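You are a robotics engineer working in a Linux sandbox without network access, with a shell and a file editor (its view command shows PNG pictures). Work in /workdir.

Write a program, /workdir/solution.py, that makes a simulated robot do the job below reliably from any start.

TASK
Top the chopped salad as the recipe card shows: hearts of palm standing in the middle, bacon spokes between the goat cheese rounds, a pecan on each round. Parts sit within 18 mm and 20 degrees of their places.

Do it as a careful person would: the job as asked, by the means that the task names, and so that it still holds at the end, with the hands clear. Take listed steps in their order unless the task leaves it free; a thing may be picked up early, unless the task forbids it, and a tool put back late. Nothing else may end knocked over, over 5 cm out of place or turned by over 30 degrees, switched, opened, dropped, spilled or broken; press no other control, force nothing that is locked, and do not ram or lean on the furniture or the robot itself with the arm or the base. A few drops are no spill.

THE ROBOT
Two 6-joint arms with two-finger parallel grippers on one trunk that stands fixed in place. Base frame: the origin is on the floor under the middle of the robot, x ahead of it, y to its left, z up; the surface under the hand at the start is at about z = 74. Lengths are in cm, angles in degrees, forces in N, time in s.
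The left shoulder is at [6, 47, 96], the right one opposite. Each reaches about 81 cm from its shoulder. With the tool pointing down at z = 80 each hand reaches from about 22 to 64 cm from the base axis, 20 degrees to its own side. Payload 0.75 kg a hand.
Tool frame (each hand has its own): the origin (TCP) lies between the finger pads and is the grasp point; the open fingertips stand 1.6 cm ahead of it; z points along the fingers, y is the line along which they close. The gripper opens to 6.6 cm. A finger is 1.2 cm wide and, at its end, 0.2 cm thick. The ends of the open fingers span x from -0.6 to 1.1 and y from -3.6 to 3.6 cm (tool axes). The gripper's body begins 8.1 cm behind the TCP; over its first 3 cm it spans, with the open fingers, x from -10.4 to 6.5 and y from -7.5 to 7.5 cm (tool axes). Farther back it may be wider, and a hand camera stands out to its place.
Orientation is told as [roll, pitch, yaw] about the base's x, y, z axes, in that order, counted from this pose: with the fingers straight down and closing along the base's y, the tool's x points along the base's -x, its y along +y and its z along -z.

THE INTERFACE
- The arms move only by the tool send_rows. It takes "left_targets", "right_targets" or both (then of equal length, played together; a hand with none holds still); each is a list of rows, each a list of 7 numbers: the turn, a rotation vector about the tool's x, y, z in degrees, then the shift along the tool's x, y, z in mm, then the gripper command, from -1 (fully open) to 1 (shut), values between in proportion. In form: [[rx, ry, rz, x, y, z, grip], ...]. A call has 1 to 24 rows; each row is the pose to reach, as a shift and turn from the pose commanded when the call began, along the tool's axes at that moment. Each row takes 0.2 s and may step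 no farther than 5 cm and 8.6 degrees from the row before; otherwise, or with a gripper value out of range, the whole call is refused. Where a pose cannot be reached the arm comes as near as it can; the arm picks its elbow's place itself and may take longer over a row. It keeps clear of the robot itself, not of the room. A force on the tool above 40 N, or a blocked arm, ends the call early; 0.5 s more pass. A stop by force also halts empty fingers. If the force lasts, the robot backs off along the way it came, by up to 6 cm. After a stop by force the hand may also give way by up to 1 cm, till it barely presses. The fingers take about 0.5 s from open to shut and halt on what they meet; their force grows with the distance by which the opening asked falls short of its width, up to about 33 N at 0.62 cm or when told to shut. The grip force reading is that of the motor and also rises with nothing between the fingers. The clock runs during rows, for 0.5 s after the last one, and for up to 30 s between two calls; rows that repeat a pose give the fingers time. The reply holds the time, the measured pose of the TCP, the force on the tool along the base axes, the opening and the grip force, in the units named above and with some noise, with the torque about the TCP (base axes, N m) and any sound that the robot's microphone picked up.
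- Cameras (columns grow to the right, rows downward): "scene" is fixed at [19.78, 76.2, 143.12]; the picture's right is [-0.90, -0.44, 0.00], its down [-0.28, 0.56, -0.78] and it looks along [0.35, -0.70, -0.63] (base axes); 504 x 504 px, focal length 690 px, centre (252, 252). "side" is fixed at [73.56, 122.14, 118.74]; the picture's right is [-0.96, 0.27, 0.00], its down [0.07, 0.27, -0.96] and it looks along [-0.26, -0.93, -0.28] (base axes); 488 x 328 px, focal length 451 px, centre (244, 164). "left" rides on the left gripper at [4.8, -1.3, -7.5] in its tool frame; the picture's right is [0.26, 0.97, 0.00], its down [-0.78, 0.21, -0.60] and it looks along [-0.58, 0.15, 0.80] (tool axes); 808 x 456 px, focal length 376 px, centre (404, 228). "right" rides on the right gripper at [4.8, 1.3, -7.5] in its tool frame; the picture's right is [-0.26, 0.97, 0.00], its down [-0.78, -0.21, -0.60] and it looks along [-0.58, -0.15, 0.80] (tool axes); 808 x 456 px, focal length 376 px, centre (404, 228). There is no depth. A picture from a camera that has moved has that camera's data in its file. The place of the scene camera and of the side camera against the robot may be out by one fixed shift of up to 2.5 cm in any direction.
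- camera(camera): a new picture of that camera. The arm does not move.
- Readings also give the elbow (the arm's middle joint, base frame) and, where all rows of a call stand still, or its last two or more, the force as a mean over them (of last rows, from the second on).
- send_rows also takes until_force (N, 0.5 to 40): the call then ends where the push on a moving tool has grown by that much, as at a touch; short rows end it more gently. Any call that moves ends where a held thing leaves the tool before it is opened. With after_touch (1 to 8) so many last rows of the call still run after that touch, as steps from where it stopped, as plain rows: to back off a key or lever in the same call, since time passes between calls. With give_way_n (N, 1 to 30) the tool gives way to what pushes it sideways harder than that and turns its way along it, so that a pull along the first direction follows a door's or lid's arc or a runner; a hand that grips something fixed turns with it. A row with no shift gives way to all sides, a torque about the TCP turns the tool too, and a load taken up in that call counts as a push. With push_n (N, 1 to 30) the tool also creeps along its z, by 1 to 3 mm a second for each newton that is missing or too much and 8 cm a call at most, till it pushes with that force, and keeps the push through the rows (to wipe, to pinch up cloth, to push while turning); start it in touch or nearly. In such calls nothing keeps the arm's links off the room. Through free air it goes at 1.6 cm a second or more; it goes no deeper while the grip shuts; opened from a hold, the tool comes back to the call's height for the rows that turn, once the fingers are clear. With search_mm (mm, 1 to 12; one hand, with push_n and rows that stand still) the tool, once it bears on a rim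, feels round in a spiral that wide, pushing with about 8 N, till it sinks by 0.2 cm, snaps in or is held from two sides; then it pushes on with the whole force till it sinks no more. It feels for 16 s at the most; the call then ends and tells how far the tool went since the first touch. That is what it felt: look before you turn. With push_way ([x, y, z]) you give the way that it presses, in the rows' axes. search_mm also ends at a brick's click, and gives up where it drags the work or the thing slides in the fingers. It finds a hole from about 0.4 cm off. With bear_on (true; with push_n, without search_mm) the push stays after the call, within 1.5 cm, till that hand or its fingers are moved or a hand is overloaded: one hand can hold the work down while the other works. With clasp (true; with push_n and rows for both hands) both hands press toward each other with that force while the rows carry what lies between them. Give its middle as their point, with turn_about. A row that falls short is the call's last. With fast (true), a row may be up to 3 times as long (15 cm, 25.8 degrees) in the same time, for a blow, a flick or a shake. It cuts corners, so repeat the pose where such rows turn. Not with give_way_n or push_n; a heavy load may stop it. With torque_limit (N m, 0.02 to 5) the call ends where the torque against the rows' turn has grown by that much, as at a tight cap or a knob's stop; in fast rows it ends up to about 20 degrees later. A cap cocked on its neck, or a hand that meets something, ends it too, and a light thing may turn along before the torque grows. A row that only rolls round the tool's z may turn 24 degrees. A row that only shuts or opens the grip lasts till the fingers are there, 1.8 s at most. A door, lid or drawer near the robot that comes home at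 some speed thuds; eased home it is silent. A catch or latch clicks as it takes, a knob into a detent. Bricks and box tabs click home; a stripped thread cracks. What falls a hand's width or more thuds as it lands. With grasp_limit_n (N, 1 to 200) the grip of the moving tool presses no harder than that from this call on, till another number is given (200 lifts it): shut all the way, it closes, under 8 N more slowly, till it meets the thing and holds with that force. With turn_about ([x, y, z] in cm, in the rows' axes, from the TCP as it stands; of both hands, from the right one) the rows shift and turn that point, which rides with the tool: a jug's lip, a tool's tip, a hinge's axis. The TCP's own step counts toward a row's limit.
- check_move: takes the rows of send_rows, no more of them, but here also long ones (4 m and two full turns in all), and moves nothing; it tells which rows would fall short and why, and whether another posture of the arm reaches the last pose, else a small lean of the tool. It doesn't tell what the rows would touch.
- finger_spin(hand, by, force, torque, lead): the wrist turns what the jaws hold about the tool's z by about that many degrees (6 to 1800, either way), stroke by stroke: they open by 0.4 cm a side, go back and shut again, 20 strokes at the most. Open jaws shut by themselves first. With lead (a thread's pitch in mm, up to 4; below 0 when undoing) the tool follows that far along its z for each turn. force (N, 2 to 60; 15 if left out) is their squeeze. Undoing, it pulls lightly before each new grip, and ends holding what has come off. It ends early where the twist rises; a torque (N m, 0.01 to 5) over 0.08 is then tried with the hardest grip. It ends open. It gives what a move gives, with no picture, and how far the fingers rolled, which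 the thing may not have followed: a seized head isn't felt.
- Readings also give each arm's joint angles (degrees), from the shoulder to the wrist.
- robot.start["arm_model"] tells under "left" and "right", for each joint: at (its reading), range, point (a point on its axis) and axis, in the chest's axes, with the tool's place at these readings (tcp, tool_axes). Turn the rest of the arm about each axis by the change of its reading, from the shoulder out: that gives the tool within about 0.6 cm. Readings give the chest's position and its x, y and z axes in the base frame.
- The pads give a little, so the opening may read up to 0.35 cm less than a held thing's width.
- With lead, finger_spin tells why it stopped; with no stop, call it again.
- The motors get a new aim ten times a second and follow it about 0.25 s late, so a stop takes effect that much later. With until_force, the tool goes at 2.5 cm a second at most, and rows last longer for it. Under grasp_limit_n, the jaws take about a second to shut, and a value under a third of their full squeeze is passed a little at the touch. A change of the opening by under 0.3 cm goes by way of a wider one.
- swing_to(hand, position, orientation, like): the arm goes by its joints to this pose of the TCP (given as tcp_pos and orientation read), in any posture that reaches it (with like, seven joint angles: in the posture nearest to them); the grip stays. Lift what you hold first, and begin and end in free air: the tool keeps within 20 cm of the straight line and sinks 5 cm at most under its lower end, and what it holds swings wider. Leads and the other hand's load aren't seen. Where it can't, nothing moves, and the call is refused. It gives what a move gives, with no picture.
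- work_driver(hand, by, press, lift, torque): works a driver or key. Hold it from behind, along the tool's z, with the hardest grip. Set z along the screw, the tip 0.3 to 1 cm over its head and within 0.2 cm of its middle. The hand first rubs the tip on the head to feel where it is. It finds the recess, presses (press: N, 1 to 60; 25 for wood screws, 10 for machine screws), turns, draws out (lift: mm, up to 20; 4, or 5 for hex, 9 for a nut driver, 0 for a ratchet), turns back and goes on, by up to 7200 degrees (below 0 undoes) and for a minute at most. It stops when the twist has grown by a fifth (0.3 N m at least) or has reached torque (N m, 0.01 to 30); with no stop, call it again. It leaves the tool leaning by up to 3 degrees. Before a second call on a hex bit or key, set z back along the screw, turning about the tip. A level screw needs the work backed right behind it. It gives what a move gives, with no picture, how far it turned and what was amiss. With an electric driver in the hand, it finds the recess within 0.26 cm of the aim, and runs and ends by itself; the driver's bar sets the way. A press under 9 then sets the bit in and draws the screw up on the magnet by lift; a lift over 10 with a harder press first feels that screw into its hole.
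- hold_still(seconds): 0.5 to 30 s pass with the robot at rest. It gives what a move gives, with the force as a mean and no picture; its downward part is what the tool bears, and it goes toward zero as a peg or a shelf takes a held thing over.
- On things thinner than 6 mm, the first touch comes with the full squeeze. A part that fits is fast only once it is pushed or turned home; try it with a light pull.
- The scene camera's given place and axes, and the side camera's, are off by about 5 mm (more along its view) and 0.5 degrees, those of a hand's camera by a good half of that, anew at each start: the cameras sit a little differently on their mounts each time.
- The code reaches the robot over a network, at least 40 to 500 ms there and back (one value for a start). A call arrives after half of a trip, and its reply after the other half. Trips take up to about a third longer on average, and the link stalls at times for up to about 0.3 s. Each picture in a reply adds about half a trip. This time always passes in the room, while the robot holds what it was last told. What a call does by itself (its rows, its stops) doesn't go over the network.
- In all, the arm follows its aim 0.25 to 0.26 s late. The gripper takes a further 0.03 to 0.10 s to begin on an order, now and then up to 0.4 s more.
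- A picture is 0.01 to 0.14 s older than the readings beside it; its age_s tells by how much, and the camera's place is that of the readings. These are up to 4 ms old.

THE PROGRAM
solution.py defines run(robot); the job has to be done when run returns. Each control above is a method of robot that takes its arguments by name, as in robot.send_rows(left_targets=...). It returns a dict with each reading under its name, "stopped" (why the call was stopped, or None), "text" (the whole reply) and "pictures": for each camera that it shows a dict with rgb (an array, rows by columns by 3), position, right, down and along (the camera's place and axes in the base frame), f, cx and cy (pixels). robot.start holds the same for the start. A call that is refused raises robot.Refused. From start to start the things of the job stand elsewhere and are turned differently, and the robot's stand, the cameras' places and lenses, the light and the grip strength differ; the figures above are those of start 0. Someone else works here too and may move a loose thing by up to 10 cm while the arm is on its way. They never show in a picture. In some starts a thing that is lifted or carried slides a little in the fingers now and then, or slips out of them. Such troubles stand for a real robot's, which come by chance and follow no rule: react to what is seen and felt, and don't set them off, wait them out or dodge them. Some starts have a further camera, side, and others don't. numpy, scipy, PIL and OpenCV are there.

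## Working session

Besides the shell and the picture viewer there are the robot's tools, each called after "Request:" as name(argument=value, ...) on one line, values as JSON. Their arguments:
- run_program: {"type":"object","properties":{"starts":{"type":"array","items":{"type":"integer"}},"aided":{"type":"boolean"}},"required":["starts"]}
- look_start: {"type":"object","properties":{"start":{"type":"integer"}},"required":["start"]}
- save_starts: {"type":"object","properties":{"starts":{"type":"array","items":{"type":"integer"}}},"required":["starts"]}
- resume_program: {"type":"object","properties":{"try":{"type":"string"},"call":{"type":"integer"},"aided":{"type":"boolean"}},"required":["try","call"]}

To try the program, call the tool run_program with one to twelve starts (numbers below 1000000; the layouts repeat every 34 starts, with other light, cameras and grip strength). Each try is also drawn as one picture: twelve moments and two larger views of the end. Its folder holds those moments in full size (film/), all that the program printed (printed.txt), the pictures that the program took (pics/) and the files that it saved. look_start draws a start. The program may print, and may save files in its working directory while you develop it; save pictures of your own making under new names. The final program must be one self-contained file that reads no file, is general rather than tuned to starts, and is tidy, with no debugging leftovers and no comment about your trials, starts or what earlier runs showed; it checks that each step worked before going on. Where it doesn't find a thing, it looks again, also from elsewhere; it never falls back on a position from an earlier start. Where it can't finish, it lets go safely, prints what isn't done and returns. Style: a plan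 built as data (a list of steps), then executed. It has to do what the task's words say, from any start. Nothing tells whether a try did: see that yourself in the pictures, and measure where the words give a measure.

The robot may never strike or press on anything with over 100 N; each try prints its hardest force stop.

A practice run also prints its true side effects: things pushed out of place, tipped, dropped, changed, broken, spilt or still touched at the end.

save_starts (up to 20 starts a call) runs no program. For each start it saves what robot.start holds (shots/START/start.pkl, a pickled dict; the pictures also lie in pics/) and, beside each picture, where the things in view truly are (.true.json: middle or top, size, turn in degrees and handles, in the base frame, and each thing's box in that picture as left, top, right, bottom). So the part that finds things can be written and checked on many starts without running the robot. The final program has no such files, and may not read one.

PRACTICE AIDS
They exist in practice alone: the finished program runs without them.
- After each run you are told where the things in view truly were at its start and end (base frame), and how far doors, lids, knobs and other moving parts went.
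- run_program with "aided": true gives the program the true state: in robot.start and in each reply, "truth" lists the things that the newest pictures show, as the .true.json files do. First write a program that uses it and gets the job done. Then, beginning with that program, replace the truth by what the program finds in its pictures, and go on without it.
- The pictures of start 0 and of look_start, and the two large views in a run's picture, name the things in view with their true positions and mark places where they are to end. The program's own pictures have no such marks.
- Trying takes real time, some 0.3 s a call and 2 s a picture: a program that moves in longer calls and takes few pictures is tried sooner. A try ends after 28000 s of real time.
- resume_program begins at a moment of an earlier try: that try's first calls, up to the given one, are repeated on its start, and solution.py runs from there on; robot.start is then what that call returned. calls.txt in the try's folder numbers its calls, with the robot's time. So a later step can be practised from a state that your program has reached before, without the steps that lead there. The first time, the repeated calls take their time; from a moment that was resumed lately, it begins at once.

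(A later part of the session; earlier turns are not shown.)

```bash
cd /workdir && ls && wc -l src/*.py && awk 'length>120' src/*.py | wc -l && cat build.sh && ls runs | tail -20
```

```text
build.sh
cache
dev
pics
runs
shots
solution.py
src
src_013
src_014
src_019
src_021
src_026
src_027
src_029
start0
  290 src/10_arm.py
  232 src/20_view.py
  439 src/30_find.py
  233 src/40_plan.py
  369 src/50_job.py
 1563 total
0
#!/bin/bash
cd /workdir
python3 - "$@" <<'P'
import glob,sys
s='\n\n'.join(open(f).read().strip('\n')+'\n' for f in sorted(glob.glob('src/*.py')))
if 'dev' in sys.argv: s+=open('dev/trace.py').read()
for n in sys.argv[1:]:
    if n!='dev': s+=open('dev/%s.py'%n).read()
open('solution.py','w').write(s); compile(s,'solution.py','exec'); print(len(s.splitlines()),'lines')
P
029_start1023
029_start1024
029_start1025
029_start1026
029_start1027
029_start1028
029_start1029
029_start1030
029_start1031
030_start102
030_start104
030_start108
030_start111
031_start102
031_start108
031_start115
031_start119
032_start104
032_start115
032_start118
```

```bash
cd /workdir && cat src/30_find.py
```

```text
# ---------------------------------------------------------------- finding things

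BOARD_HALF = np.array([11.5, 8.5, 0.5])
BOARD_TOP, RIM_FOOT, RIM_TOP, SALAD_TOP = 75.0, 75.2, 76.2, 76.8
PLATE_RADIUS, SALAD_RADIUS, BLUE_RADIUS = 13.5, 10.1, 13.0
WORK_AREA = ((49.5, 0), (29.5, 59))        # middle and half size of the table's free part
BOARD_AREAS = [((49.5, 28.5 * side), (29.5, 30.5)) for side in (1, -1)]

# The diced tomato as the card shows it, in the plate's frame: it tells how the plate is turned.
TOMATOES = np.array([[6.2, -6.3], [5.4, -2.6], [4.4, 1.9], [3.7, -1.9], [2.2, 2.4], [1.7, -2.0], [0, 8.8], [0.1, 3.4],
                     [-1.9, 2.9], [-2.3, 3.3], [-1.0, -8.4], [-4.1, 7.9], [-5.4, 7.9], [-5.5, 5.7], [-5.0, 4.3],
                     [-4.4, 1.4], [-6.2, 2.1], [-7.8, 2.8]])


def ramp(value, zero, one):
    return np.clip((value - zero) / (one - zero), 0, 1)


def is_brown(colour):
    return ramp(colour[..., 2], 0.12, 0.26)


def is_cream(colour):
    lime = colour[..., 1] - colour[..., 2]
    return ramp(lime, 0.02, 0.07) * ramp(lime, 0.32, 0.22) * ramp(colour[..., 2], 0.14, 0.07)


def is_white(colour):
    lime = colour[..., 1] - colour[..., 2]
    return ramp(abs(lime), 0.17, 0.09) * ramp(colour[..., 2], 0.14, 0.07) * ramp(colour[..., 0], -1.0, -0.6)


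def is_pale(colour):
    lime = colour[..., 1] - colour[..., 2]
    return ramp(abs(lime - 0.07), 0.27, 0.17) * ramp(colour[..., 2], 0.3, 0.2) * ramp(colour[..., 0], -1.4, -1.0)


def is_blue(colour):
    return ramp(colour[..., 1], -0.18, -0.32)


def contrast(first, second):
    return np.tanh(np.sqrt((first - second) ** 2 @ np.array([8, 50, 50], np.float32)))


@dataclass(eq=False)
class Kind:
    """A kind of part.  Its outline is that of a prism over a superellipse."""
    name: str
    size: tuple
    colour: object          # how much a colour looks like it
    squareness: float       # the superellipse's exponent
    thickness: float        # the prism's height
    sharpness: float        # how closely the prism follows the real outline
    doubt: float            # the outline match below which it isn't there

    def __post_init__(self):
        self.half, self.round = np.divide(self.size, 2), self.size[0] == self.size[1]
        circle = heading(np.linspace(0, 360, 721))
        curve = circle * self.half / norm(circle, self.squareness, axis=1, keepdims=True)
        arc = np.r_[0, np.cumsum(norm(np.diff(curve, axis=0), axis=1))]
        count = 4 * round(arc[-1] / 1.7)
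        rim = curve[np.searchsorted(arc, np.linspace(0, arc[-1], 2 * count, endpoint=False))]
        along = unit(np.roll(rim[::2], -1, axis=0) - rim[::2])
        outward, up, spacing = np.cross(along, UP), np.tile(UP, (count, 1)), arc[-1] / count
        levels = int(0.8 * self.thickness / spacing)
        edges = [(rim[1::2] + up * z * self.thickness / 2, along, outward, up * z, np.full(count, spacing))
                 for z in (1, -1)]
        edges += [(rim[::2] + up * self.thickness * ((i + 0.5) / levels - 0.5), up, outward,
                   np.roll(outward, 1, axis=0), np.full(count, self.thickness / levels)) for i in range(levels)]
        self.edge, self.tangent, self.face, self.other_face, self.length = map(np.concatenate, zip(*edges))
        self.crease = self.round & (self.other_face[:, 2] != 0)
        self.hull = np.concatenate([rim[::2] + UP * self.half[2], rim[::2] - UP * self.half[2]])

    def depth(self, axes):
        """How far the lowest point lies below the centre."""
        return (axes[..., 2, :] @ self.hull.T).max(axis=-1)

    def evidence(self, inside, outside):
        """How well two colours fit the inside and the outside of this kind's outline."""
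        own, foreign, step = self.colour(inside), 1 - self.colour(outside), contrast(inside, outside)
        if self.colour is is_brown:
            return own * foreign * (0.6 + 0.4 * step)
        return 0.3 * own * foreign + 0.7 * step * is_pale(inside) * (0.7 + 0.3 * own)

    def match(self, centres, axes, views, margin=0.0):
        """For each pose, the share of its outline that the views confirm."""
        confirmed, seen, whole = np.zeros((3, len(centres)))
        for view in views:
            eye = apply(axes.transpose(0, 2, 1), view.place - centres)
            front, other_front = (eye @ face.T > (self.edge * face).sum(axis=1)
                                  for face in (self.face, self.other_face))
            pose, edge = np.nonzero((front != other_front) | (front & self.crease))
            normal = np.cross(self.tangent[edge], unit(eye[pose] - self.edge[edge]))
            weight = norm(normal, axis=1) * self.length[edge] * 20 / norm(eye[pose], axis=1)
            normal = unit(normal) * np.sign((normal * (self.face + self.other_face)[edge]).sum(axis=1, keepdims=True))
            points = centres[pose] + apply(axes[pose], self.edge[edge])
            step = apply(axes[pose], normal) * max(margin, self.sharpness)
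            colours, clear = view.colours(np.array([points - step, points + step]))
            shown = weight * clear.all(axis=0) * (1 - 0.75 * view.glare(colours).min(axis=0))
            confirmed += np.bincount(pose, shown * self.evidence(*colours), len(centres))
            seen += np.bincount(pose, shown, len(centres))
            whole += np.bincount(pose, weight, len(centres))
        hidden = 0.1 * (whole - seen)
        return (confirmed + self.doubt * hidden) / (np.maximum(seen, 0.45 * whole / max(len(views), 1)) + hidden + 1e-6)


PALM = Kind("heart of palm", (2.4, 2.4, 2.6), is_cream, squareness=2, thickness=2.6, sharpness=0.14, doubt=0.42)
CHEESE = Kind("goat cheese round", (3.8, 3.8, 1.6), is_white, squareness=2, thickness=1.6, sharpness=0.15, doubt=0.42)
BACON = Kind("bacon strip", (6.2, 2.1, 1.0), is_brown, squareness=12, thickness=0.2, sharpness=0.25, doubt=0.58)
PECAN = Kind("pecan", (3.6, 2.1, 0.9), is_brown, squareness=2.6, thickness=0.4, sharpness=0.15, doubt=0.62)
KINDS = (PALM, CHEESE, BACON, PECAN)
EACH = 3                    # parts of each kind
PLACE_TOLERANCE, TURN_TOLERANCE = 1.8, 20.0


@dataclass(eq=False)
class Part:
    """A part's pose: x along it, z up; a bacon strip has its fat edge at +y."""
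    kind: Kind
    centre: np.ndarray
    axes: np.ndarray
    quality: float = 0.0
    studied: bool = False   # whether it was looked at closely from three sides

    @property
    def tilt(self):
        return float(angle_between(self.axes[:, 2], UP))

    @property
    def merit(self):
        return (self.quality - self.kind.doubt) * self.kind.half[0]

    @property
    def hull(self):
        return self.centre + self.kind.hull @ self.axes.T

    @property
    def clear(self):
        return self.quality > self.kind.doubt + 0.12

    def becomes(self, other):
        self.centre, self.axes, self.quality, self.studied = other.centre, other.axes, other.quality, other.studied

    def covers(self, point):
        return (abs((point - self.centre) @ self.axes) < self.kind.half + [0.5, 0.5, 0.3]).all()

    def rests_on(self, other):
        return self.centre[2] > other.centre[2] + 0.8 and other.covers(np.r_[self.centre[:2], other.centre[2]])

    def sits_at(self, place, share):
        """Whether it is at a place, to within this share of the tolerances."""
        askew = wrap(bearing(self.axes[:, 0]) - bearing(place.axes[:, 0]), 360 if self.kind is BACON else 180)
        turned = max(self.tilt - 3, 0 if self.kind.round else abs(askew))
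        return norm(self.centre - place.centre) < share * PLACE_TOLERANCE and turned < share * TURN_TOLERANCE

    def overlaps(self, other):
        stacked = {self.kind, other.kind} == {CHEESE, PECAN}
        return not stacked and (self.covers(other.centre) or other.covers(self.centre))


def optimise(score, spread, rounds, count=96):
    """Cross-entropy search around zero.  score takes the trials and how coarsely to judge them."""
    rng, mean, spread = np.random.default_rng(0), np.zeros(len(spread)), np.array(spread, float)
    for _ in range(rounds):
        trials = mean + rng.normal(size=(count, len(mean))) * spread
        best = trials[np.argsort(-score(trials, min(1.2 * spread[:2].mean(), 0.45)))[:count // 8]]
        mean, spread = best.mean(axis=0), 0.65 * best.std(axis=0) + 0.35 * spread
    return mean


def refine(part, views, spread, rounds, ground=None, frame=np.eye(3)):
    """Shift and turn a part along and about frame's axes till its outline fits best.

    It keeps to the ground, given as a low and a high relief, or else near to where it was thought to be.
    """
    def posed(changes):
        return part.centre + changes[..., :3] @ frame.T, turn(changes[..., 3:] @ frame.T) @ part.axes

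    def score(changes, margin):
        centres, axes = posed(changes)
        if ground is None:
            penalty = 0.01 * norm(changes / np.maximum(spread, 1e-6), axis=1)
        else:
            hulls = centres[:, None] + part.kind.hull @ axes.swapaxes(1, 2)
            over_low, over_high = ((hulls[..., 2] - relief.at(hulls)).min(axis=1) for relief in ground)
            penalty = 0.1 * np.clip(np.maximum(-over_low, over_high) - 0.25, 0, 1.5)
        return part.kind.match(centres, axes, views, margin) - penalty

    change = optimise(score, spread, rounds)
    return Part(part.kind, *posed(change), score(change[None], 0.0)[0], part.studied)


def propped(part, ground):
    """Whether a part's lowest point is on the ground, and something higher holds it aslant."""
    heights, (low, high) = part.hull[:, 2], (relief.at(part.hull) for relief in ground)
    floor = low[np.argmin(heights)]
    return heights.min() < floor + 0.7 and ((high > floor + 0.3) & (abs(heights - high) < 0.5)).any()


def fit_part(kind, centre, views, relief):
    """The pose near centre that the views confirm best: level if possible, else leaning or on its side."""
    ground = relief.widened(-0.4), relief.widened(0.4)

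    def best(parts):
        return max(parts, key=lambda part: part.quality)

    def settled(stances):
        coarse = best(refine(Part(kind, centre, axes), views, [0.7, 0.7, 0.5, 0, 0, 18], 4, ground) for axes in stances)
        return refine(coarse, views, [0.25, 0.25, 0.25, 0, 0, 8], 6, ground)

    spins = turn(UP * np.array([[0], [45], [90], [135]]))
    part = settled(spins[:1] if kind.round else spins)
    if kind is PALM or part.quality < kind.doubt + 0.15:
        toppled = settled(spins @ turn([90, 0, 0]))
        if toppled.quality > part.quality + (0 if kind is PALM else 0.1):
            part = toppled
    if len(views) > 1 and part.quality > 0.7 * kind.doubt:
        tilts = turn(heading(np.arange(0, 360, 90.0) + bearing(part.axes[:, 0])) * 28)
        leaning = best(refine(Part(kind, part.centre, tilt @ part.axes), views, [0.25] * 3 + [10, 10, 6], 3, ground)
                       for tilt in tilts)
        leaning = refine(leaning, views, [0.15] * 3 + [8, 8, 4], 7, ground)
        needed = 0.02 if kind is not PALM and propped(leaning, ground) else 0.15
        if leaning.quality > part.quality + needed and angle_between(leaning.axes[:, 2], part.axes[:, 2]) > 9:
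            part = leaning
    if part.axes[2, 2] < 0:
        part.axes = part.axes * [1, -1, -1]
    if kind is not PALM and part.tilt > 45:
        part.quality -= 0.12
    if kind is BACON and fat_side(part, views) < 0:
        part.axes = part.axes * [-1, -1, 1]
    return part


def fat_side(part, views):
    """Positive if a bacon strip is paler along its +y edge."""
    lines = part.centre + flat_grid((0, 0), (2.4, 0.8), 0.2, 0.0)[:, [0, 1, -2, -1]] @ part.axes.T
    total = 0.0
    for view in views:
        colours, clear = view.colours(lines)
        paleness = (colours @ [0.3, 1, -1]) * (is_brown(colours) > 0.3)
        total += (paleness @ [-1, -1, 1, 1])[clear.all(axis=1)].sum() / norm(view.place - part.centre)
    return total


def showing(views, point, count=5):
    """The nearest views that show a point."""
    return sorted((view for view in views if view.colours(point)[1] and view.depth(point) < 48),
                  key=lambda view: norm(view.place - point))[:count]


def likely_spots(kind, views, grid):
    """Points of a grid of centres where the views show a blob of this kind, the best first.

    The pale round parts differ so little from the marble that their blobs are ranked by outline.
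    """
    def blob(view, centres):
        around = heading(np.arange(0, 360, 45.0))[:, :2] @ view.axes[:, :2].T
        inner, _ = view.colours(centres[:, None] + around * 0.5 * kind.half[1])
        outer, clear = view.colours(centres[:, None] + around * (kind.half[1] + 0.9))
        return (kind.evidence(inner, outer) * clear).sum(axis=1) / (clear.sum(axis=1) + 0.5)

    def outline(view, centres):
        return kind.match(centres, np.tile(np.eye(3), (len(centres), 1, 1)), [view], 0.3)

    def mean(measure, where):
        total, weights = np.zeros((2, *grid.shape[:2]))
        for view in views:
            weight = ramp(norm(grid - view.place, axis=-1), 48, 15) * view.colours(grid)[1] * where
            if weight.any():
                total[weight > 0] += measure(view, grid[weight > 0]) * weight[weight > 0]
            weights += weight
        return total / (weights + 0.15)

    score = blur(mean(blob, True), 1.0)
    if kind.round:
        score = blur(mean(outline, score > 0.16), 0.6)
    peaks = (score >= cv2.dilate(score, np.ones((7, 7)))) & (score > 0.2)
    return grid[peaks][np.argsort(-score[peaks])]


def overhead(views, grid, layer):
    """The mean of layer(colours) over the views that show each point of a level grid."""
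    total, weights = 0.0, 0.0
    for view in views:
        colours, clear = view.colours(grid)
        weight = ~dilate(~clear, 5) * ramp(norm(grid - view.place, axis=-1), 62, 25)
        total, weights = total + layer(colours) * weight, weights + weight
    return total / (weights + 0.05)


def best_spot(image, kernel, penalty=0.0):
    kernel = np.float32(kernel / kernel.sum())
    response = cv2.filter2D(image.astype(np.float32), -1, kernel, borderType=cv2.BORDER_CONSTANT) - penalty
    spot = np.unravel_index(np.argmax(response), response.shape)
    return response[spot], spot


def find_plate(views):
    """The middle of the salad's top and the plate's axes, or None."""
    middle, half = WORK_AREA
    for spacing in (0.5, 0.1):
        grid = flat_grid(middle, half, spacing, RIM_TOP)
        radius = norm(flat_grid((0, 0), 14.5, spacing, 0.0), axis=-1)
        share, spot = best_spot(overhead(views, grid, is_blue), np.exp(-((radius - BLUE_RADIUS) / 0.45) ** 2))
        middle, half = grid[spot][:2], 15.5
    red = blur(overhead(views, flat_grid(middle, 11, 0.1, SALAD_TOP), is_brown), 1.5)
    specks = blur(np.maximum(red - cv2.morphologyEx(red, cv2.MORPH_OPEN, np.ones((11, 11))), 0), 2.5)
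    yaws = np.arange(0, 360, 1.0)
    spots = (turn(UP * yaws[:, None])[:, :2, :2] @ TOMATOES.T).transpose(0, 2, 1)
    fit = np.sqrt(sample(specks, spots[..., ::-1] / 0.1 + 110)).mean(axis=1)
    yaw = yaws[np.argmax(fit)]
    if share < 0.2 or fit.max() < 1.15 * fit[abs(wrap(yaws - yaw)) > 15].max():
        return None
    return np.r_[middle, SALAD_TOP], turn(UP * yaw)


def find_board(views, area, yaws=range(0, 180, 2), pull=0.0):
    """The corners of the prep board whose edges show best in an area.  A pull favours the area's middle."""
    def steepness(colours):
        return sum(contrast(np.roll(colours, 1, axis), np.roll(colours, -1, axis)) for axis in (0, 1))

    grid, window, fits = flat_grid(*area, 0.25, BOARD_TOP - 0.1), flat_grid((0, 0), 14.5, 0.25, 0.0), []
    edges = np.minimum(overhead(views, grid, steepness), 0.7)
    edges, penalty = edges - blur(edges, 3), pull * norm(grid[..., :2] - area[0], axis=-1)
    for yaw in yaws:
        outline = (abs(window @ turn(UP * yaw)) - BOARD_HALF)[..., :2].max(axis=-1)
        fits.append((*best_spot(edges, np.exp(-(outline / 0.3) ** 2), penalty), yaw))
    _, spot, yaw = max(fits)
    corners = np.array(list(product((-1, 1), repeat=3))) * BOARD_HALF @ turn(UP * yaw).T
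    return np.r_[grid[spot][:2], BOARD_TOP - BOARD_HALF[2]] + corners


class Relief:
    """A height map of the table, the plate and the bodies that lie about."""
    SPACING, MIDDLE, HALF = 0.2, (50, 0), (45, 75)
    GRID = flat_grid(MIDDLE, HALF, SPACING, 0.0)

    def __init__(self, plate, hulls):
        self.heights = np.full(self.GRID.shape[:2], TABLE, np.float32)
        for hull in sorted(hulls, key=lambda hull: hull[:, 2].max()):
            outline = cv2.convexHull(np.round(self.pixels(hull) * 16).astype(np.int32))
            cv2.fillConvexPoly(self.heights, outline, float(hull[:, 2].max()), shift=4)
        radius = np.hypot(self.GRID[..., 0] - plate[0], self.GRID[..., 1] - plate[1])
        dish = np.interp(radius, [SALAD_RADIUS, PLATE_RADIUS], [RIM_FOOT, RIM_TOP], left=SALAD_TOP, right=TABLE)
        self.heights = np.maximum(self.heights, dish.astype(np.float32))

    def pixels(self, points):
        return (points[..., :2] - self.MIDDLE + self.HALF)[..., ::-1] / self.SPACING

    def widened(self, margin):
        size, wider = 2 * round(abs(margin) / self.SPACING) + 1, copy(self)
        disc = cv2.getStructuringElement(cv2.MORPH_ELLIPSE, (size, size))
        wider.heights = (cv2.dilate if margin > 0 else cv2.erode)(self.heights, disc)
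        return wider

    def at(self, points):
        column, row = np.moveaxis(np.round(self.pixels(points)).astype(int), -1, 0)
        return self.heights[row.clip(0, self.heights.shape[0] - 1), column.clip(0, self.heights.shape[1] - 1)]


class Scene:
    """What the pictures have shown of the plate, the boards and the parts."""

    def __init__(self, middle, axes):
        self.middle, self.axes, self.boards, self.parts = middle, axes, [], []

    def of(self, kind):
        return [part for part in self.parts if part.kind is kind]

    def lacks(self, kind):
        return len(self.of(kind)) < EACH

    def has_room(self, new):
        return self.lacks(new.kind) and not any(new.overlaps(part) for part in self.parts)

    def on_plate(self, part):
        return norm((part.centre - self.middle)[:2]) < PLATE_RADIUS

    def perched(self, part):
        return any(map(part.rests_on, self.parts))

    def relief(self, *without):
        return Relief(self.middle, self.boards + [part.hull for part in self.parts if part not in without])

    def lies_plainly(self, part):
        """Whether a part lies level on the table or a board, with no edge under or right beside it."""
        level = abs(wrap(part.tilt, 90)) < 9 and np.ptp(self.relief(part).widened(0.4).at(part.hull)) < 0.3
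        return level and not self.on_plate(part)

    def plate_has_moved(self, views):
        rim = heading(np.arange(0, 360, 3.0))[:, None] * (BLUE_RADIUS + np.array([[-0.4], [0], [0.4]]))
        blue = []
        for view in views:
            colours, clear = view.colours(self.middle + rim + UP * (RIM_TOP - SALAD_TOP))
            lit = clear & ((colours[..., 0] > -1.1) | (is_blue(colours) > 0.5))
            blue += list(is_blue(colours).max(axis=1)[lit.all(axis=1)])
        return len(blue) > 15 and np.mean(blue) < 0.4

    def follow_boards(self, views, point):
        """Take note if a board near a point has been pushed."""
        for n, board in enumerate(self.boards):
            middle, yaw = board.mean(axis=0)[:2], bearing(board[4] - board[0])
            if norm(middle - point[:2]) < 18:
                self.boards[n] = find_board(views, (middle, 20), yaw + np.arange(-14, 15, 2), pull=0.006)

    def unblocked(self, views, centre, *without):
        """The views, less what is covered in them by the salad and the parts that stand higher than centre."""
        hulls = [part.hull for part in self.parts
                 if part not in without and norm(part.centre - centre) < 9 and part.hull[:, 2].max() > centre[2] + 0.3]
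        on_rim = SALAD_RADIUS < norm((centre - self.middle)[:2]) < PLATE_RADIUS
        salad = self.middle + heading(np.arange(0, 360, 10.0)) * (SALAD_RADIUS + 0.2)
        return [view.hiding(hulls, salad if on_rim else None) for view in views]

    def fit(self, kind, centre, views, *without):
        """The part of this kind near centre; its merit tells whether it is there at all."""
        above = [part for part in self.parts if part.centre[2] > centre[2] + 0.9]
        views = self.unblocked(showing(views, centre), centre, *without)
        return fit_part(kind, centre, views, self.relief(*without, *above))

    def candidates(self, kinds, views, fits=(), area=WORK_AREA, tries=7):
        """The given fits and new ones to what the views show besides the known parts, the best first."""
        grid, fits, kept = flat_grid(*area, 0.4, 0.0), list(fits), []
        grid[..., 2] = np.maximum(self.relief().at(grid), TABLE + 0.3)

        def explained(kind, spot):
            return any(part.kind.colour is kind.colour and part.covers(np.r_[spot[:2], part.centre[2]])
                       for part in self.parts + [fit for fit in fits if fit.quality > 0.85])

        for kind in kinds:
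            spots = (spot for spot in likely_spots(kind, views, grid + UP * kind.half[2])
                     if (abs(spot[:2] - WORK_AREA[0]) < WORK_AREA[1]).all()
                     and showing(views, spot) and not explained(kind, spot))
            for spot in islice(spots, tries):
                fits.append(self.fit(kind, spot, views))
        for fit in sorted(fits, key=lambda part: -part.merit):
            if not any(fit.overlaps(part) for part in kept):
                kept.append(fit)
        return kept
```

```bash
cd /workdir && cat src/50_job.py
```

```text
# ---------------------------------------------------------------- the job

@dataclass
class Step:
    """A ring of parts on the salad, each pointing outward; angles count in the plate's frame."""
    kind: Kind
    radius: float
    angles: tuple
    base: Kind = None


PLAN = [Step(PALM, 2.1, (0, 120, 240)),
        Step(BACON, 6.7, (60, 180, 300)),
        Step(CHEESE, 6.7, (0, 120, 240)),
        Step(PECAN, 6.7, (0, 120, 240), base=CHEESE)]

STRICT, LENIENT = 0.78, 0.92                # shares of the tolerances beyond which a part is set right
TRAVEL_HEIGHT = 84.5
AIRSPACE = ([26, -60, TRAVEL_HEIGHT], [68, 60, 110])
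OVERLOOK = np.array([7.0, 0.0, -13.0])      # from this near a point, in tool axes, the camera sees all around it
MOVES_PER_STEP, SURVEYS = 24, 6


class Cook:
    def __init__(self, robot):
        self.arms = [Arm(robot, side) for side in ("left", "right")]
        self.scene, self.surveys, self.calibrated, self.share = None, 0, False, STRICT

    # -- getting about

    def travel(self, arm, pose):
        """Go to a pose with the other arm out of the way, and with open fingers unless they hold a part."""
        for other in self.arms:
            if other is not arm and norm(other.aimed[0] - mirrored(other, REST)[0]) > 5:
                self.park(other)
        return self.go(arm, pose)

    def park(self, arm):
        if not self.go(arm, mirrored(arm, REST)):
            raise Trouble(f"the {arm.side} arm does not get out of the way")

    @staticmethod
    def go(arm, pose):
        """Go to a pose over the tops of all things.  Returns whether the hand got there."""
        for height in (TRAVEL_HEIGHT, TRAVEL_HEIGHT + 4):
            raised = [(np.r_[tip[:2], max(tip[2], height)], axes) for tip, axes in (arm.aimed, pose)]
            if arm.move(*raised, pose, opening=0.0 if arm.load else FULL_OPENING):
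                return True
        return False

    # -- looking

    def look_around(self, point, arm=None, sides=3):
        """Views of a point from up to three sides, the handiest first."""
        arm = arm or min(self.arms, key=lambda arm: norm(point - arm.shoulder) + 0.1 * norm(point - arm.aimed[0]))
        outward, views = point - arm.shoulder, []
        yaws = bearing(outward) + np.array([-115, 0, 115])
        for yaw in (yaws if arm.coordinates(*arm.aimed)[5] < yaws[1] else yaws[::-1])[:sides]:
            leans = [leaning_axes(unit(outward[:2]) * lean, yaw) for lean in range(0, 46, 3)]
            poses = [(np.clip(point + axes @ OVERLOOK, *AIRSPACE), axes) for axes in leans]
            self.travel(arm, max(poses, key=lambda pose: min(arm.slack(*pose), 3)))
            views.append(arm.look())
        return views

    def study(self, part, views):
        seen = self.scene.fit(part.kind, part.centre, views)
        seen.studied = True
        return seen

    def adopt(self, candidates, looks):
        """Take candidates into the scene, the best first: clear ones, and unclear ones that a close look bears out."""
        while candidates := sorted(filter(self.scene.has_room, candidates), key=lambda part: part.merit):
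            part = candidates.pop()
            if part.clear or part.studied and part.merit > 0:
                self.scene.parts.append(part)
            elif not part.studied and looks > 0:
                candidates.append(self.study(part, self.look_around(part.centre)))
                looks -= 1

    def survey(self):
        """Look all over the table for what is missing.  Each further survey looks from other places."""
        views = []
        while self.surveys < SURVEYS:
            shift, spin = heading(self.surveys * 130.0) * min(self.surveys, 1) * 3 * [0.5, 1, 0], self.surveys % 2 * 15
            self.surveys += 1
            for arm, (tip, lean, yaw) in product(self.arms, SURVEY):
                self.travel(arm, mirrored(arm, (tip + shift, lean, yaw - spin)))
                views.append(arm.look())
            if not self.calibrated:
                self.calibrated = calibrate(self.arms, views) < 0.15
                for arm in self.arms:
                    balance(arm, views)
            if self.calibrated and (not self.scene or self.scene.plate_has_moved(views)):
                plate = find_plate(views)
                self.scene = plate and Scene(*plate)
            if self.scene and self.find_parts(views):
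                return
            views = views[-2 * len(SURVEY):]
        raise Trouble("not everything was found")

    def find_parts(self, views):
        """Add the missing parts to the scene.  Returns whether all are known then."""
        scene, again = self.scene, self.surveys > 1
        scene.boards = [find_board(views, area) for area in BOARD_AREAS]
        if again:
            views = views + self.look_around(scene.middle)
        for group in ((PALM, CHEESE), (BACON, PECAN)):
            kinds = list(filter(scene.lacks, group))
            places = [place for step in PLAN if again and step.kind in kinds for place in self.open_places(step)]
            at_places = [scene.fit(place.kind, place.centre, views) for place in places]
            self.adopt(scene.candidates(kinds, views, at_places), looks=5)
        return not any(map(scene.lacks, KINDS))

    def find_again(self, part):
        """Look for a part where it was thought to be, then around there, then all over the table."""
        scene, views = self.scene, self.look_around(part.centre)
        scene.parts.remove(part)
        scene.follow_boards(views, part.centre)
        seen = self.study(part, views)
        candidates = [seen] if seen.clear else scene.candidates([part.kind], views, [seen], (part.centre[:2], 14), 4)
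        for candidate in candidates:
            candidate.studied |= norm(candidate.centre - part.centre) < 3
        self.adopt(candidates, looks=1)
        if scene.lacks(part.kind):
            self.survey()

    def confirm(self, part, view):
        """The part as this view shows it, if that agrees with what is known of it; else None."""
        seen = refine(part, self.scene.unblocked([view], part.centre, part), [0.4, 0.4, 0.1, 0, 0, 5], 8)
        shift = seen.centre - part.centre
        unmoved = norm(shift) < 0.5 and (seen.clear or part.studied and seen.quality > 0.75 * part.kind.doubt)
        if not unmoved:
            if seen.merit < 0 or seen.quality < self.scene.fit(part.kind, part.centre, [view], part).quality - 0.08:
                return None
        # In a slanting view, part of the shift is more likely an error in the camera's height.
        ray, weights = unit(seen.centre - view.place), np.array([1, 1, 2.5])
        seen.centre[:2] -= ray[:2] * (ray @ (weights * shift)) / (ray @ (weights * ray))
        return seen

    def review(self):
        """Look the plate over from three sides and take note of how each part on it sits."""
        scene, views = self.scene, self.look_around(self.scene.middle)
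        if scene.plate_has_moved(views):
            return self.survey()
        for part in list(filter(scene.on_plate, scene.parts)):
            seen = scene.fit(part.kind, part.centre, views, part)
            if seen.merit > 0:
                part.becomes(seen)
            elif part in self.scene.parts:
                self.find_again(part)

    # -- handling

    def hover(self, arm, part, axes):
        """Bring the hand close over a part.  Returns the part as it is seen from there, or None."""
        if not self.travel(arm, (part.centre + axes @ HOVER, axes)):
            return None
        return self.confirm(part, arm.look())

    def pick(self, carry):
        """Take the part up.  Returns whether that worked."""
        arm, part = carry.arm, carry.part
        relief = clearances(self.scene, part)
        grasp = hand_poses(arm, part, carry.hold, relief, True)
        seen = self.hover(arm, part, grasp.axes[0])
        if seen:
            adjusted = hand_poses(arm, seen, carry.hold, relief, True)
            grasp = adjusted if np.isfinite(adjusted.costs[0]) or norm(seen.centre - part.centre) > 0.4 else grasp
            part.becomes(seen)
        tip, axes = carry.grasp = grasp.tips[0], grasp.axes[0]
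        if not seen or not np.isfinite(grasp.costs[0]):
            return False
        if unlikeness(axes, arm.aimed[1]) > 0.12 and not self.go(arm, (part.centre + axes @ HOVER, axes)):
            return False
        thin = part.kind.half[2] < 0.6 and not self.scene.perched(part)     # to be taken right off the floor
        low = tip - UP * 0.3 * thin
        arm.ease_to(low, axes, axes[:, 2] * (part.hull[:, 2].max() + 0.9 - low[2]) / axes[2, 2], grasp.openings[0])
        arrived = norm(tip - arm.pose[0]) < 0.4 + 0.4 * part.kind.half[2]
        if arrived and arm.take_hold() and -0.3 < arm.width - carry.hold.widths[0] < 0.5:
            return True
        self.withdraw(arm, max(grasp.openings[0], min(arm.load + 0.9, FULL_OPENING)))
        return False

    @staticmethod
    def withdraw(arm, opening):
        arm.grip(opening)
        arm.rise(6)

    @staticmethod
    def hold_seen(kind, hold, view):
        """How the part really lies between the fingers.  The larger a shift, the plainer it has to be."""
        axes = view.tool @ hold.axes[0].T
        meant = Part(kind, view.tip - axes @ hold.tips[0], axes)
        part = refine(meant, [view], [0.5, 0.12, 0.4, 0, 0, 3], 8, frame=view.tool)
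        gain = part.quality - kind.match(meant.centre[None], axes[None], [view])[0]
        if part.merit < 0 or gain < 0.15 * norm(part.centre - meant.centre) ** 2:
            return hold
        tip, tool = (view.tip - part.centre) @ part.axes, part.axes.T @ view.tool
        return Holds(tip[None], tool[None], np.array([view.width]))

    def place(self, carry):
        """Carry the held part to its goal and let go of it there.  Returns whether it is seen to sit there."""
        arm, part, goal, scene = carry.arm, carry.part, carry.goal, self.scene
        relief = clearances(scene, part)
        release = hand_poses(arm, goal, carry.hold, relief, False)
        arm.rise(4.5)
        self.go(arm, (np.r_[release.tips[0][:2], TRAVEL_HEIGHT], release.axes[0]))
        view = arm.look()
        hold = self.hold_seen(part.kind, carry.hold, view)
        adjusted = hand_poses(arm, goal, hold, relief, False)
        release = adjusted if np.isfinite(adjusted.costs[0]) else release
        moved = (scene.on_plate(goal) and scene.plate_has_moved([view])
                 and scene.plate_has_moved(self.look_around(scene.middle, arm, 2)))
        if moved:
            goal, release = self.way_out(arm, part, hold, relief, moved)
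        for _ in range(4):
            if np.isfinite(release.costs[0]) and self.set_down(arm, release):
                break
            arm.setbacks.append((release.tips[0], release.axes[0]))
            goal, release = self.way_out(arm, part, hold, relief, moved)
        else:
            raise Trouble(f"there is no way to set the {part.kind.name} down")
        part.becomes(goal)
        if moved:
            self.survey()
            return True
        seen = self.confirm(part, *self.look_around(part.centre, arm, 1))
        if seen and seen.sits_at(goal, self.share):
            part.becomes(seen)
            return True
        arm.setbacks.append((release.tips[0], release.axes[0]))
        return False

    def set_down(self, arm, release):
        """Lower the held part, and let go of it only if the hand gets there.  Returns whether it did."""
        tip, axes = release.tips[0], release.axes[0]
        if norm((tip - arm.aimed[0])[:2]) > 2 or unlikeness(axes, arm.aimed[1]) > 0.07:
            if not self.go(arm, (np.r_[tip[:2], TRAVEL_HEIGHT], axes)):
                return False
        arm.ease_to(tip, axes, 2.5 * UP)
        if norm(tip - arm.pose[0]) > 1.2:
            arm.rise(4.5)
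            return False
        self.withdraw(arm, release.openings[0])
        return True

    def way_out(self, arm, part, hold, relief, back):
        """Somewhere else to set down a held part that can't go to its goal."""
        spots = [part.centre - UP * part.kind.depth(part.axes)] if back else resting_spots(self.scene, part)
        rests = [Part(part.kind, spot + UP * part.kind.depth(axes), axes)
                 for spot, axes in product(spots, stances(part.kind, True))]
        options = [(rest, hand_poses(arm, rest, hold, relief, False)) for rest in rests + [copy(part)]]
        return min(options, key=lambda option: option[1].costs[0])

    def bring(self, carry):
        """One pick and place.  Where any of it goes wrong, the part is looked for anew."""
        arm, part = carry.arm, carry.part
        try:
            if not self.pick(carry):
                arm.setbacks.append(carry.grasp)
            elif self.place(carry):
                return
        except Slip:
            arm.setbacks.append(carry.grasp)
            under = arm.pose[0] * [1, 1, 0]
            part.centre = under + UP * (self.scene.relief(part).at(under) + part.kind.half[2])
        self.find_again(part)

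    def draw(self, drag):
        """Rest the fingertips on the part, draw it along and see where it has got to."""
        arm, part, (tip, axes) = drag.arm, drag.part, drag.start
        if seen := self.hover(arm, part, axes):
            arm.ease_to(tip + seen.centre - part.centre, axes, 2.5 * UP, drag.opening)
            arm.move((arm.aimed[0] + drag.stroke - 0.7 * UP, axes), step=0.5, until_force=JAM)
            arm.rise(6)
            part.centre = part.centre + drag.stroke
        self.find_again(part)

    def let_go(self):
        """Set down whatever is still held and take both hands away."""
        for arm in self.arms:
            if arm.load:
                (tip, axes), arm.load = arm.aimed, 0.0
                arm.move((np.r_[tip[:2], TABLE], axes), step=0.5, until_force=2 * TOUCH)
                self.withdraw(arm, min(arm.width + 1.8, FULL_OPENING))
        for arm in self.arms:
            self.park(arm)

    # -- the recipe

    def places(self, step):
        """The step's places, those first that are hardest to reach."""
        scene, height = self.scene, step.kind.half[2] + (step.base.size[2] if step.base else 0)
        spokes = [scene.axes @ turn(UP * angle) for angle in step.angles]
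        places = [Part(step.kind, scene.middle + axes[:, 0] * step.radius + UP * height, axes) for axes in spokes]
        return sorted(places, key=lambda place: -min(norm(place.centre - arm.shoulder) for arm in self.arms))

    def occupant(self, place):
        return next((part for part in self.scene.of(place.kind) if part.sits_at(place, self.share)), None)

    def open_places(self, step):
        return [place for place in self.places(step) if not self.occupant(place)]

    def shortfall(self):
        counts = {step.kind.name: len(self.open_places(step) if self.scene else step.angles) for step in PLAN}
        return ", ".join(f"{count} x {name}" for name, count in counts.items() if count) or "nothing, as last seen"

    def errand(self, step):
        """The parts that may be moved next for a step, and the goals that one of them may go to."""
        scene, goals = self.scene, self.open_places(step)
        seated = [self.occupant(place) for place in self.places(step)]
        loose = [part for part in scene.of(step.kind) if part not in seated]
        for top, part in product(scene.parts, loose):
            if top.rests_on(part):
                spots = resting_spots(scene, top)[:2]
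                return [top], [Part(top.kind, spot + UP * top.kind.half[2], np.eye(3)) for spot in spots]
        for goal, base in product(goals, scene.of(step.base)):
            if goal.rests_on(base):
                goal.centre[:2] = (goal.centre[:2] + base.centre[:2]) / 2
        return loose, goals

    def serve(self, step):
        """Bring one loose part to an open place, or to where it is easier to take."""
        scene, (loose, goals) = self.scene, self.errand(step)
        carry = next(filter(None, (plan_carry(self.arms, scene, loose, goal) for goal in goals)), None)
        chosen = [carry.part] if carry else loose
        handy = carry and carry.cost < DEAR and not awkward(self.arms, scene, carry.part)
        drags = () if handy else (plan_drag(self.arms, scene, part) for part in chosen)
        unsure = [part for part in chosen if not part.studied and not (carry and scene.lies_plainly(part))]
        if unsure:
            self.find_again(unsure[0])
        elif drag := next(filter(None, drags), None):
            self.draw(drag)
        elif carry:
            self.bring(carry)
        elif self.share == STRICT:      # what no hand can better may stay, if it is within the tolerances
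            self.share = LENIENT
        else:
            scene.parts = [part for part in scene.parts if part not in loose]
            self.survey()

    def complete(self, steps):
        """Work till a look over the plate shows all of these steps done."""
        reviewed = False
        for _ in range(MOVES_PER_STEP):
            step = next((step for step in steps if self.open_places(step)), None)
            if step:
                self.serve(step)
            elif reviewed:
                return
            else:
                self.review()
            reviewed = not step
        raise Trouble("the parts would not stay in their places")


def run(robot):
    cook = Cook(robot)
    try:
        cook.survey()
        for done in range(len(PLAN)):
            cook.complete(PLAN[:done + 1])
        print("The salad is topped.")
    except (Trouble, robot.Refused) as trouble:
        print(f"Not finished: {trouble}. Not in place: {cook.shortfall()}.")
    try:
        cook.let_go()
    except (Trouble, robot.Refused) as trouble:
        print(f"The hands are not clear: {trouble}.")
```

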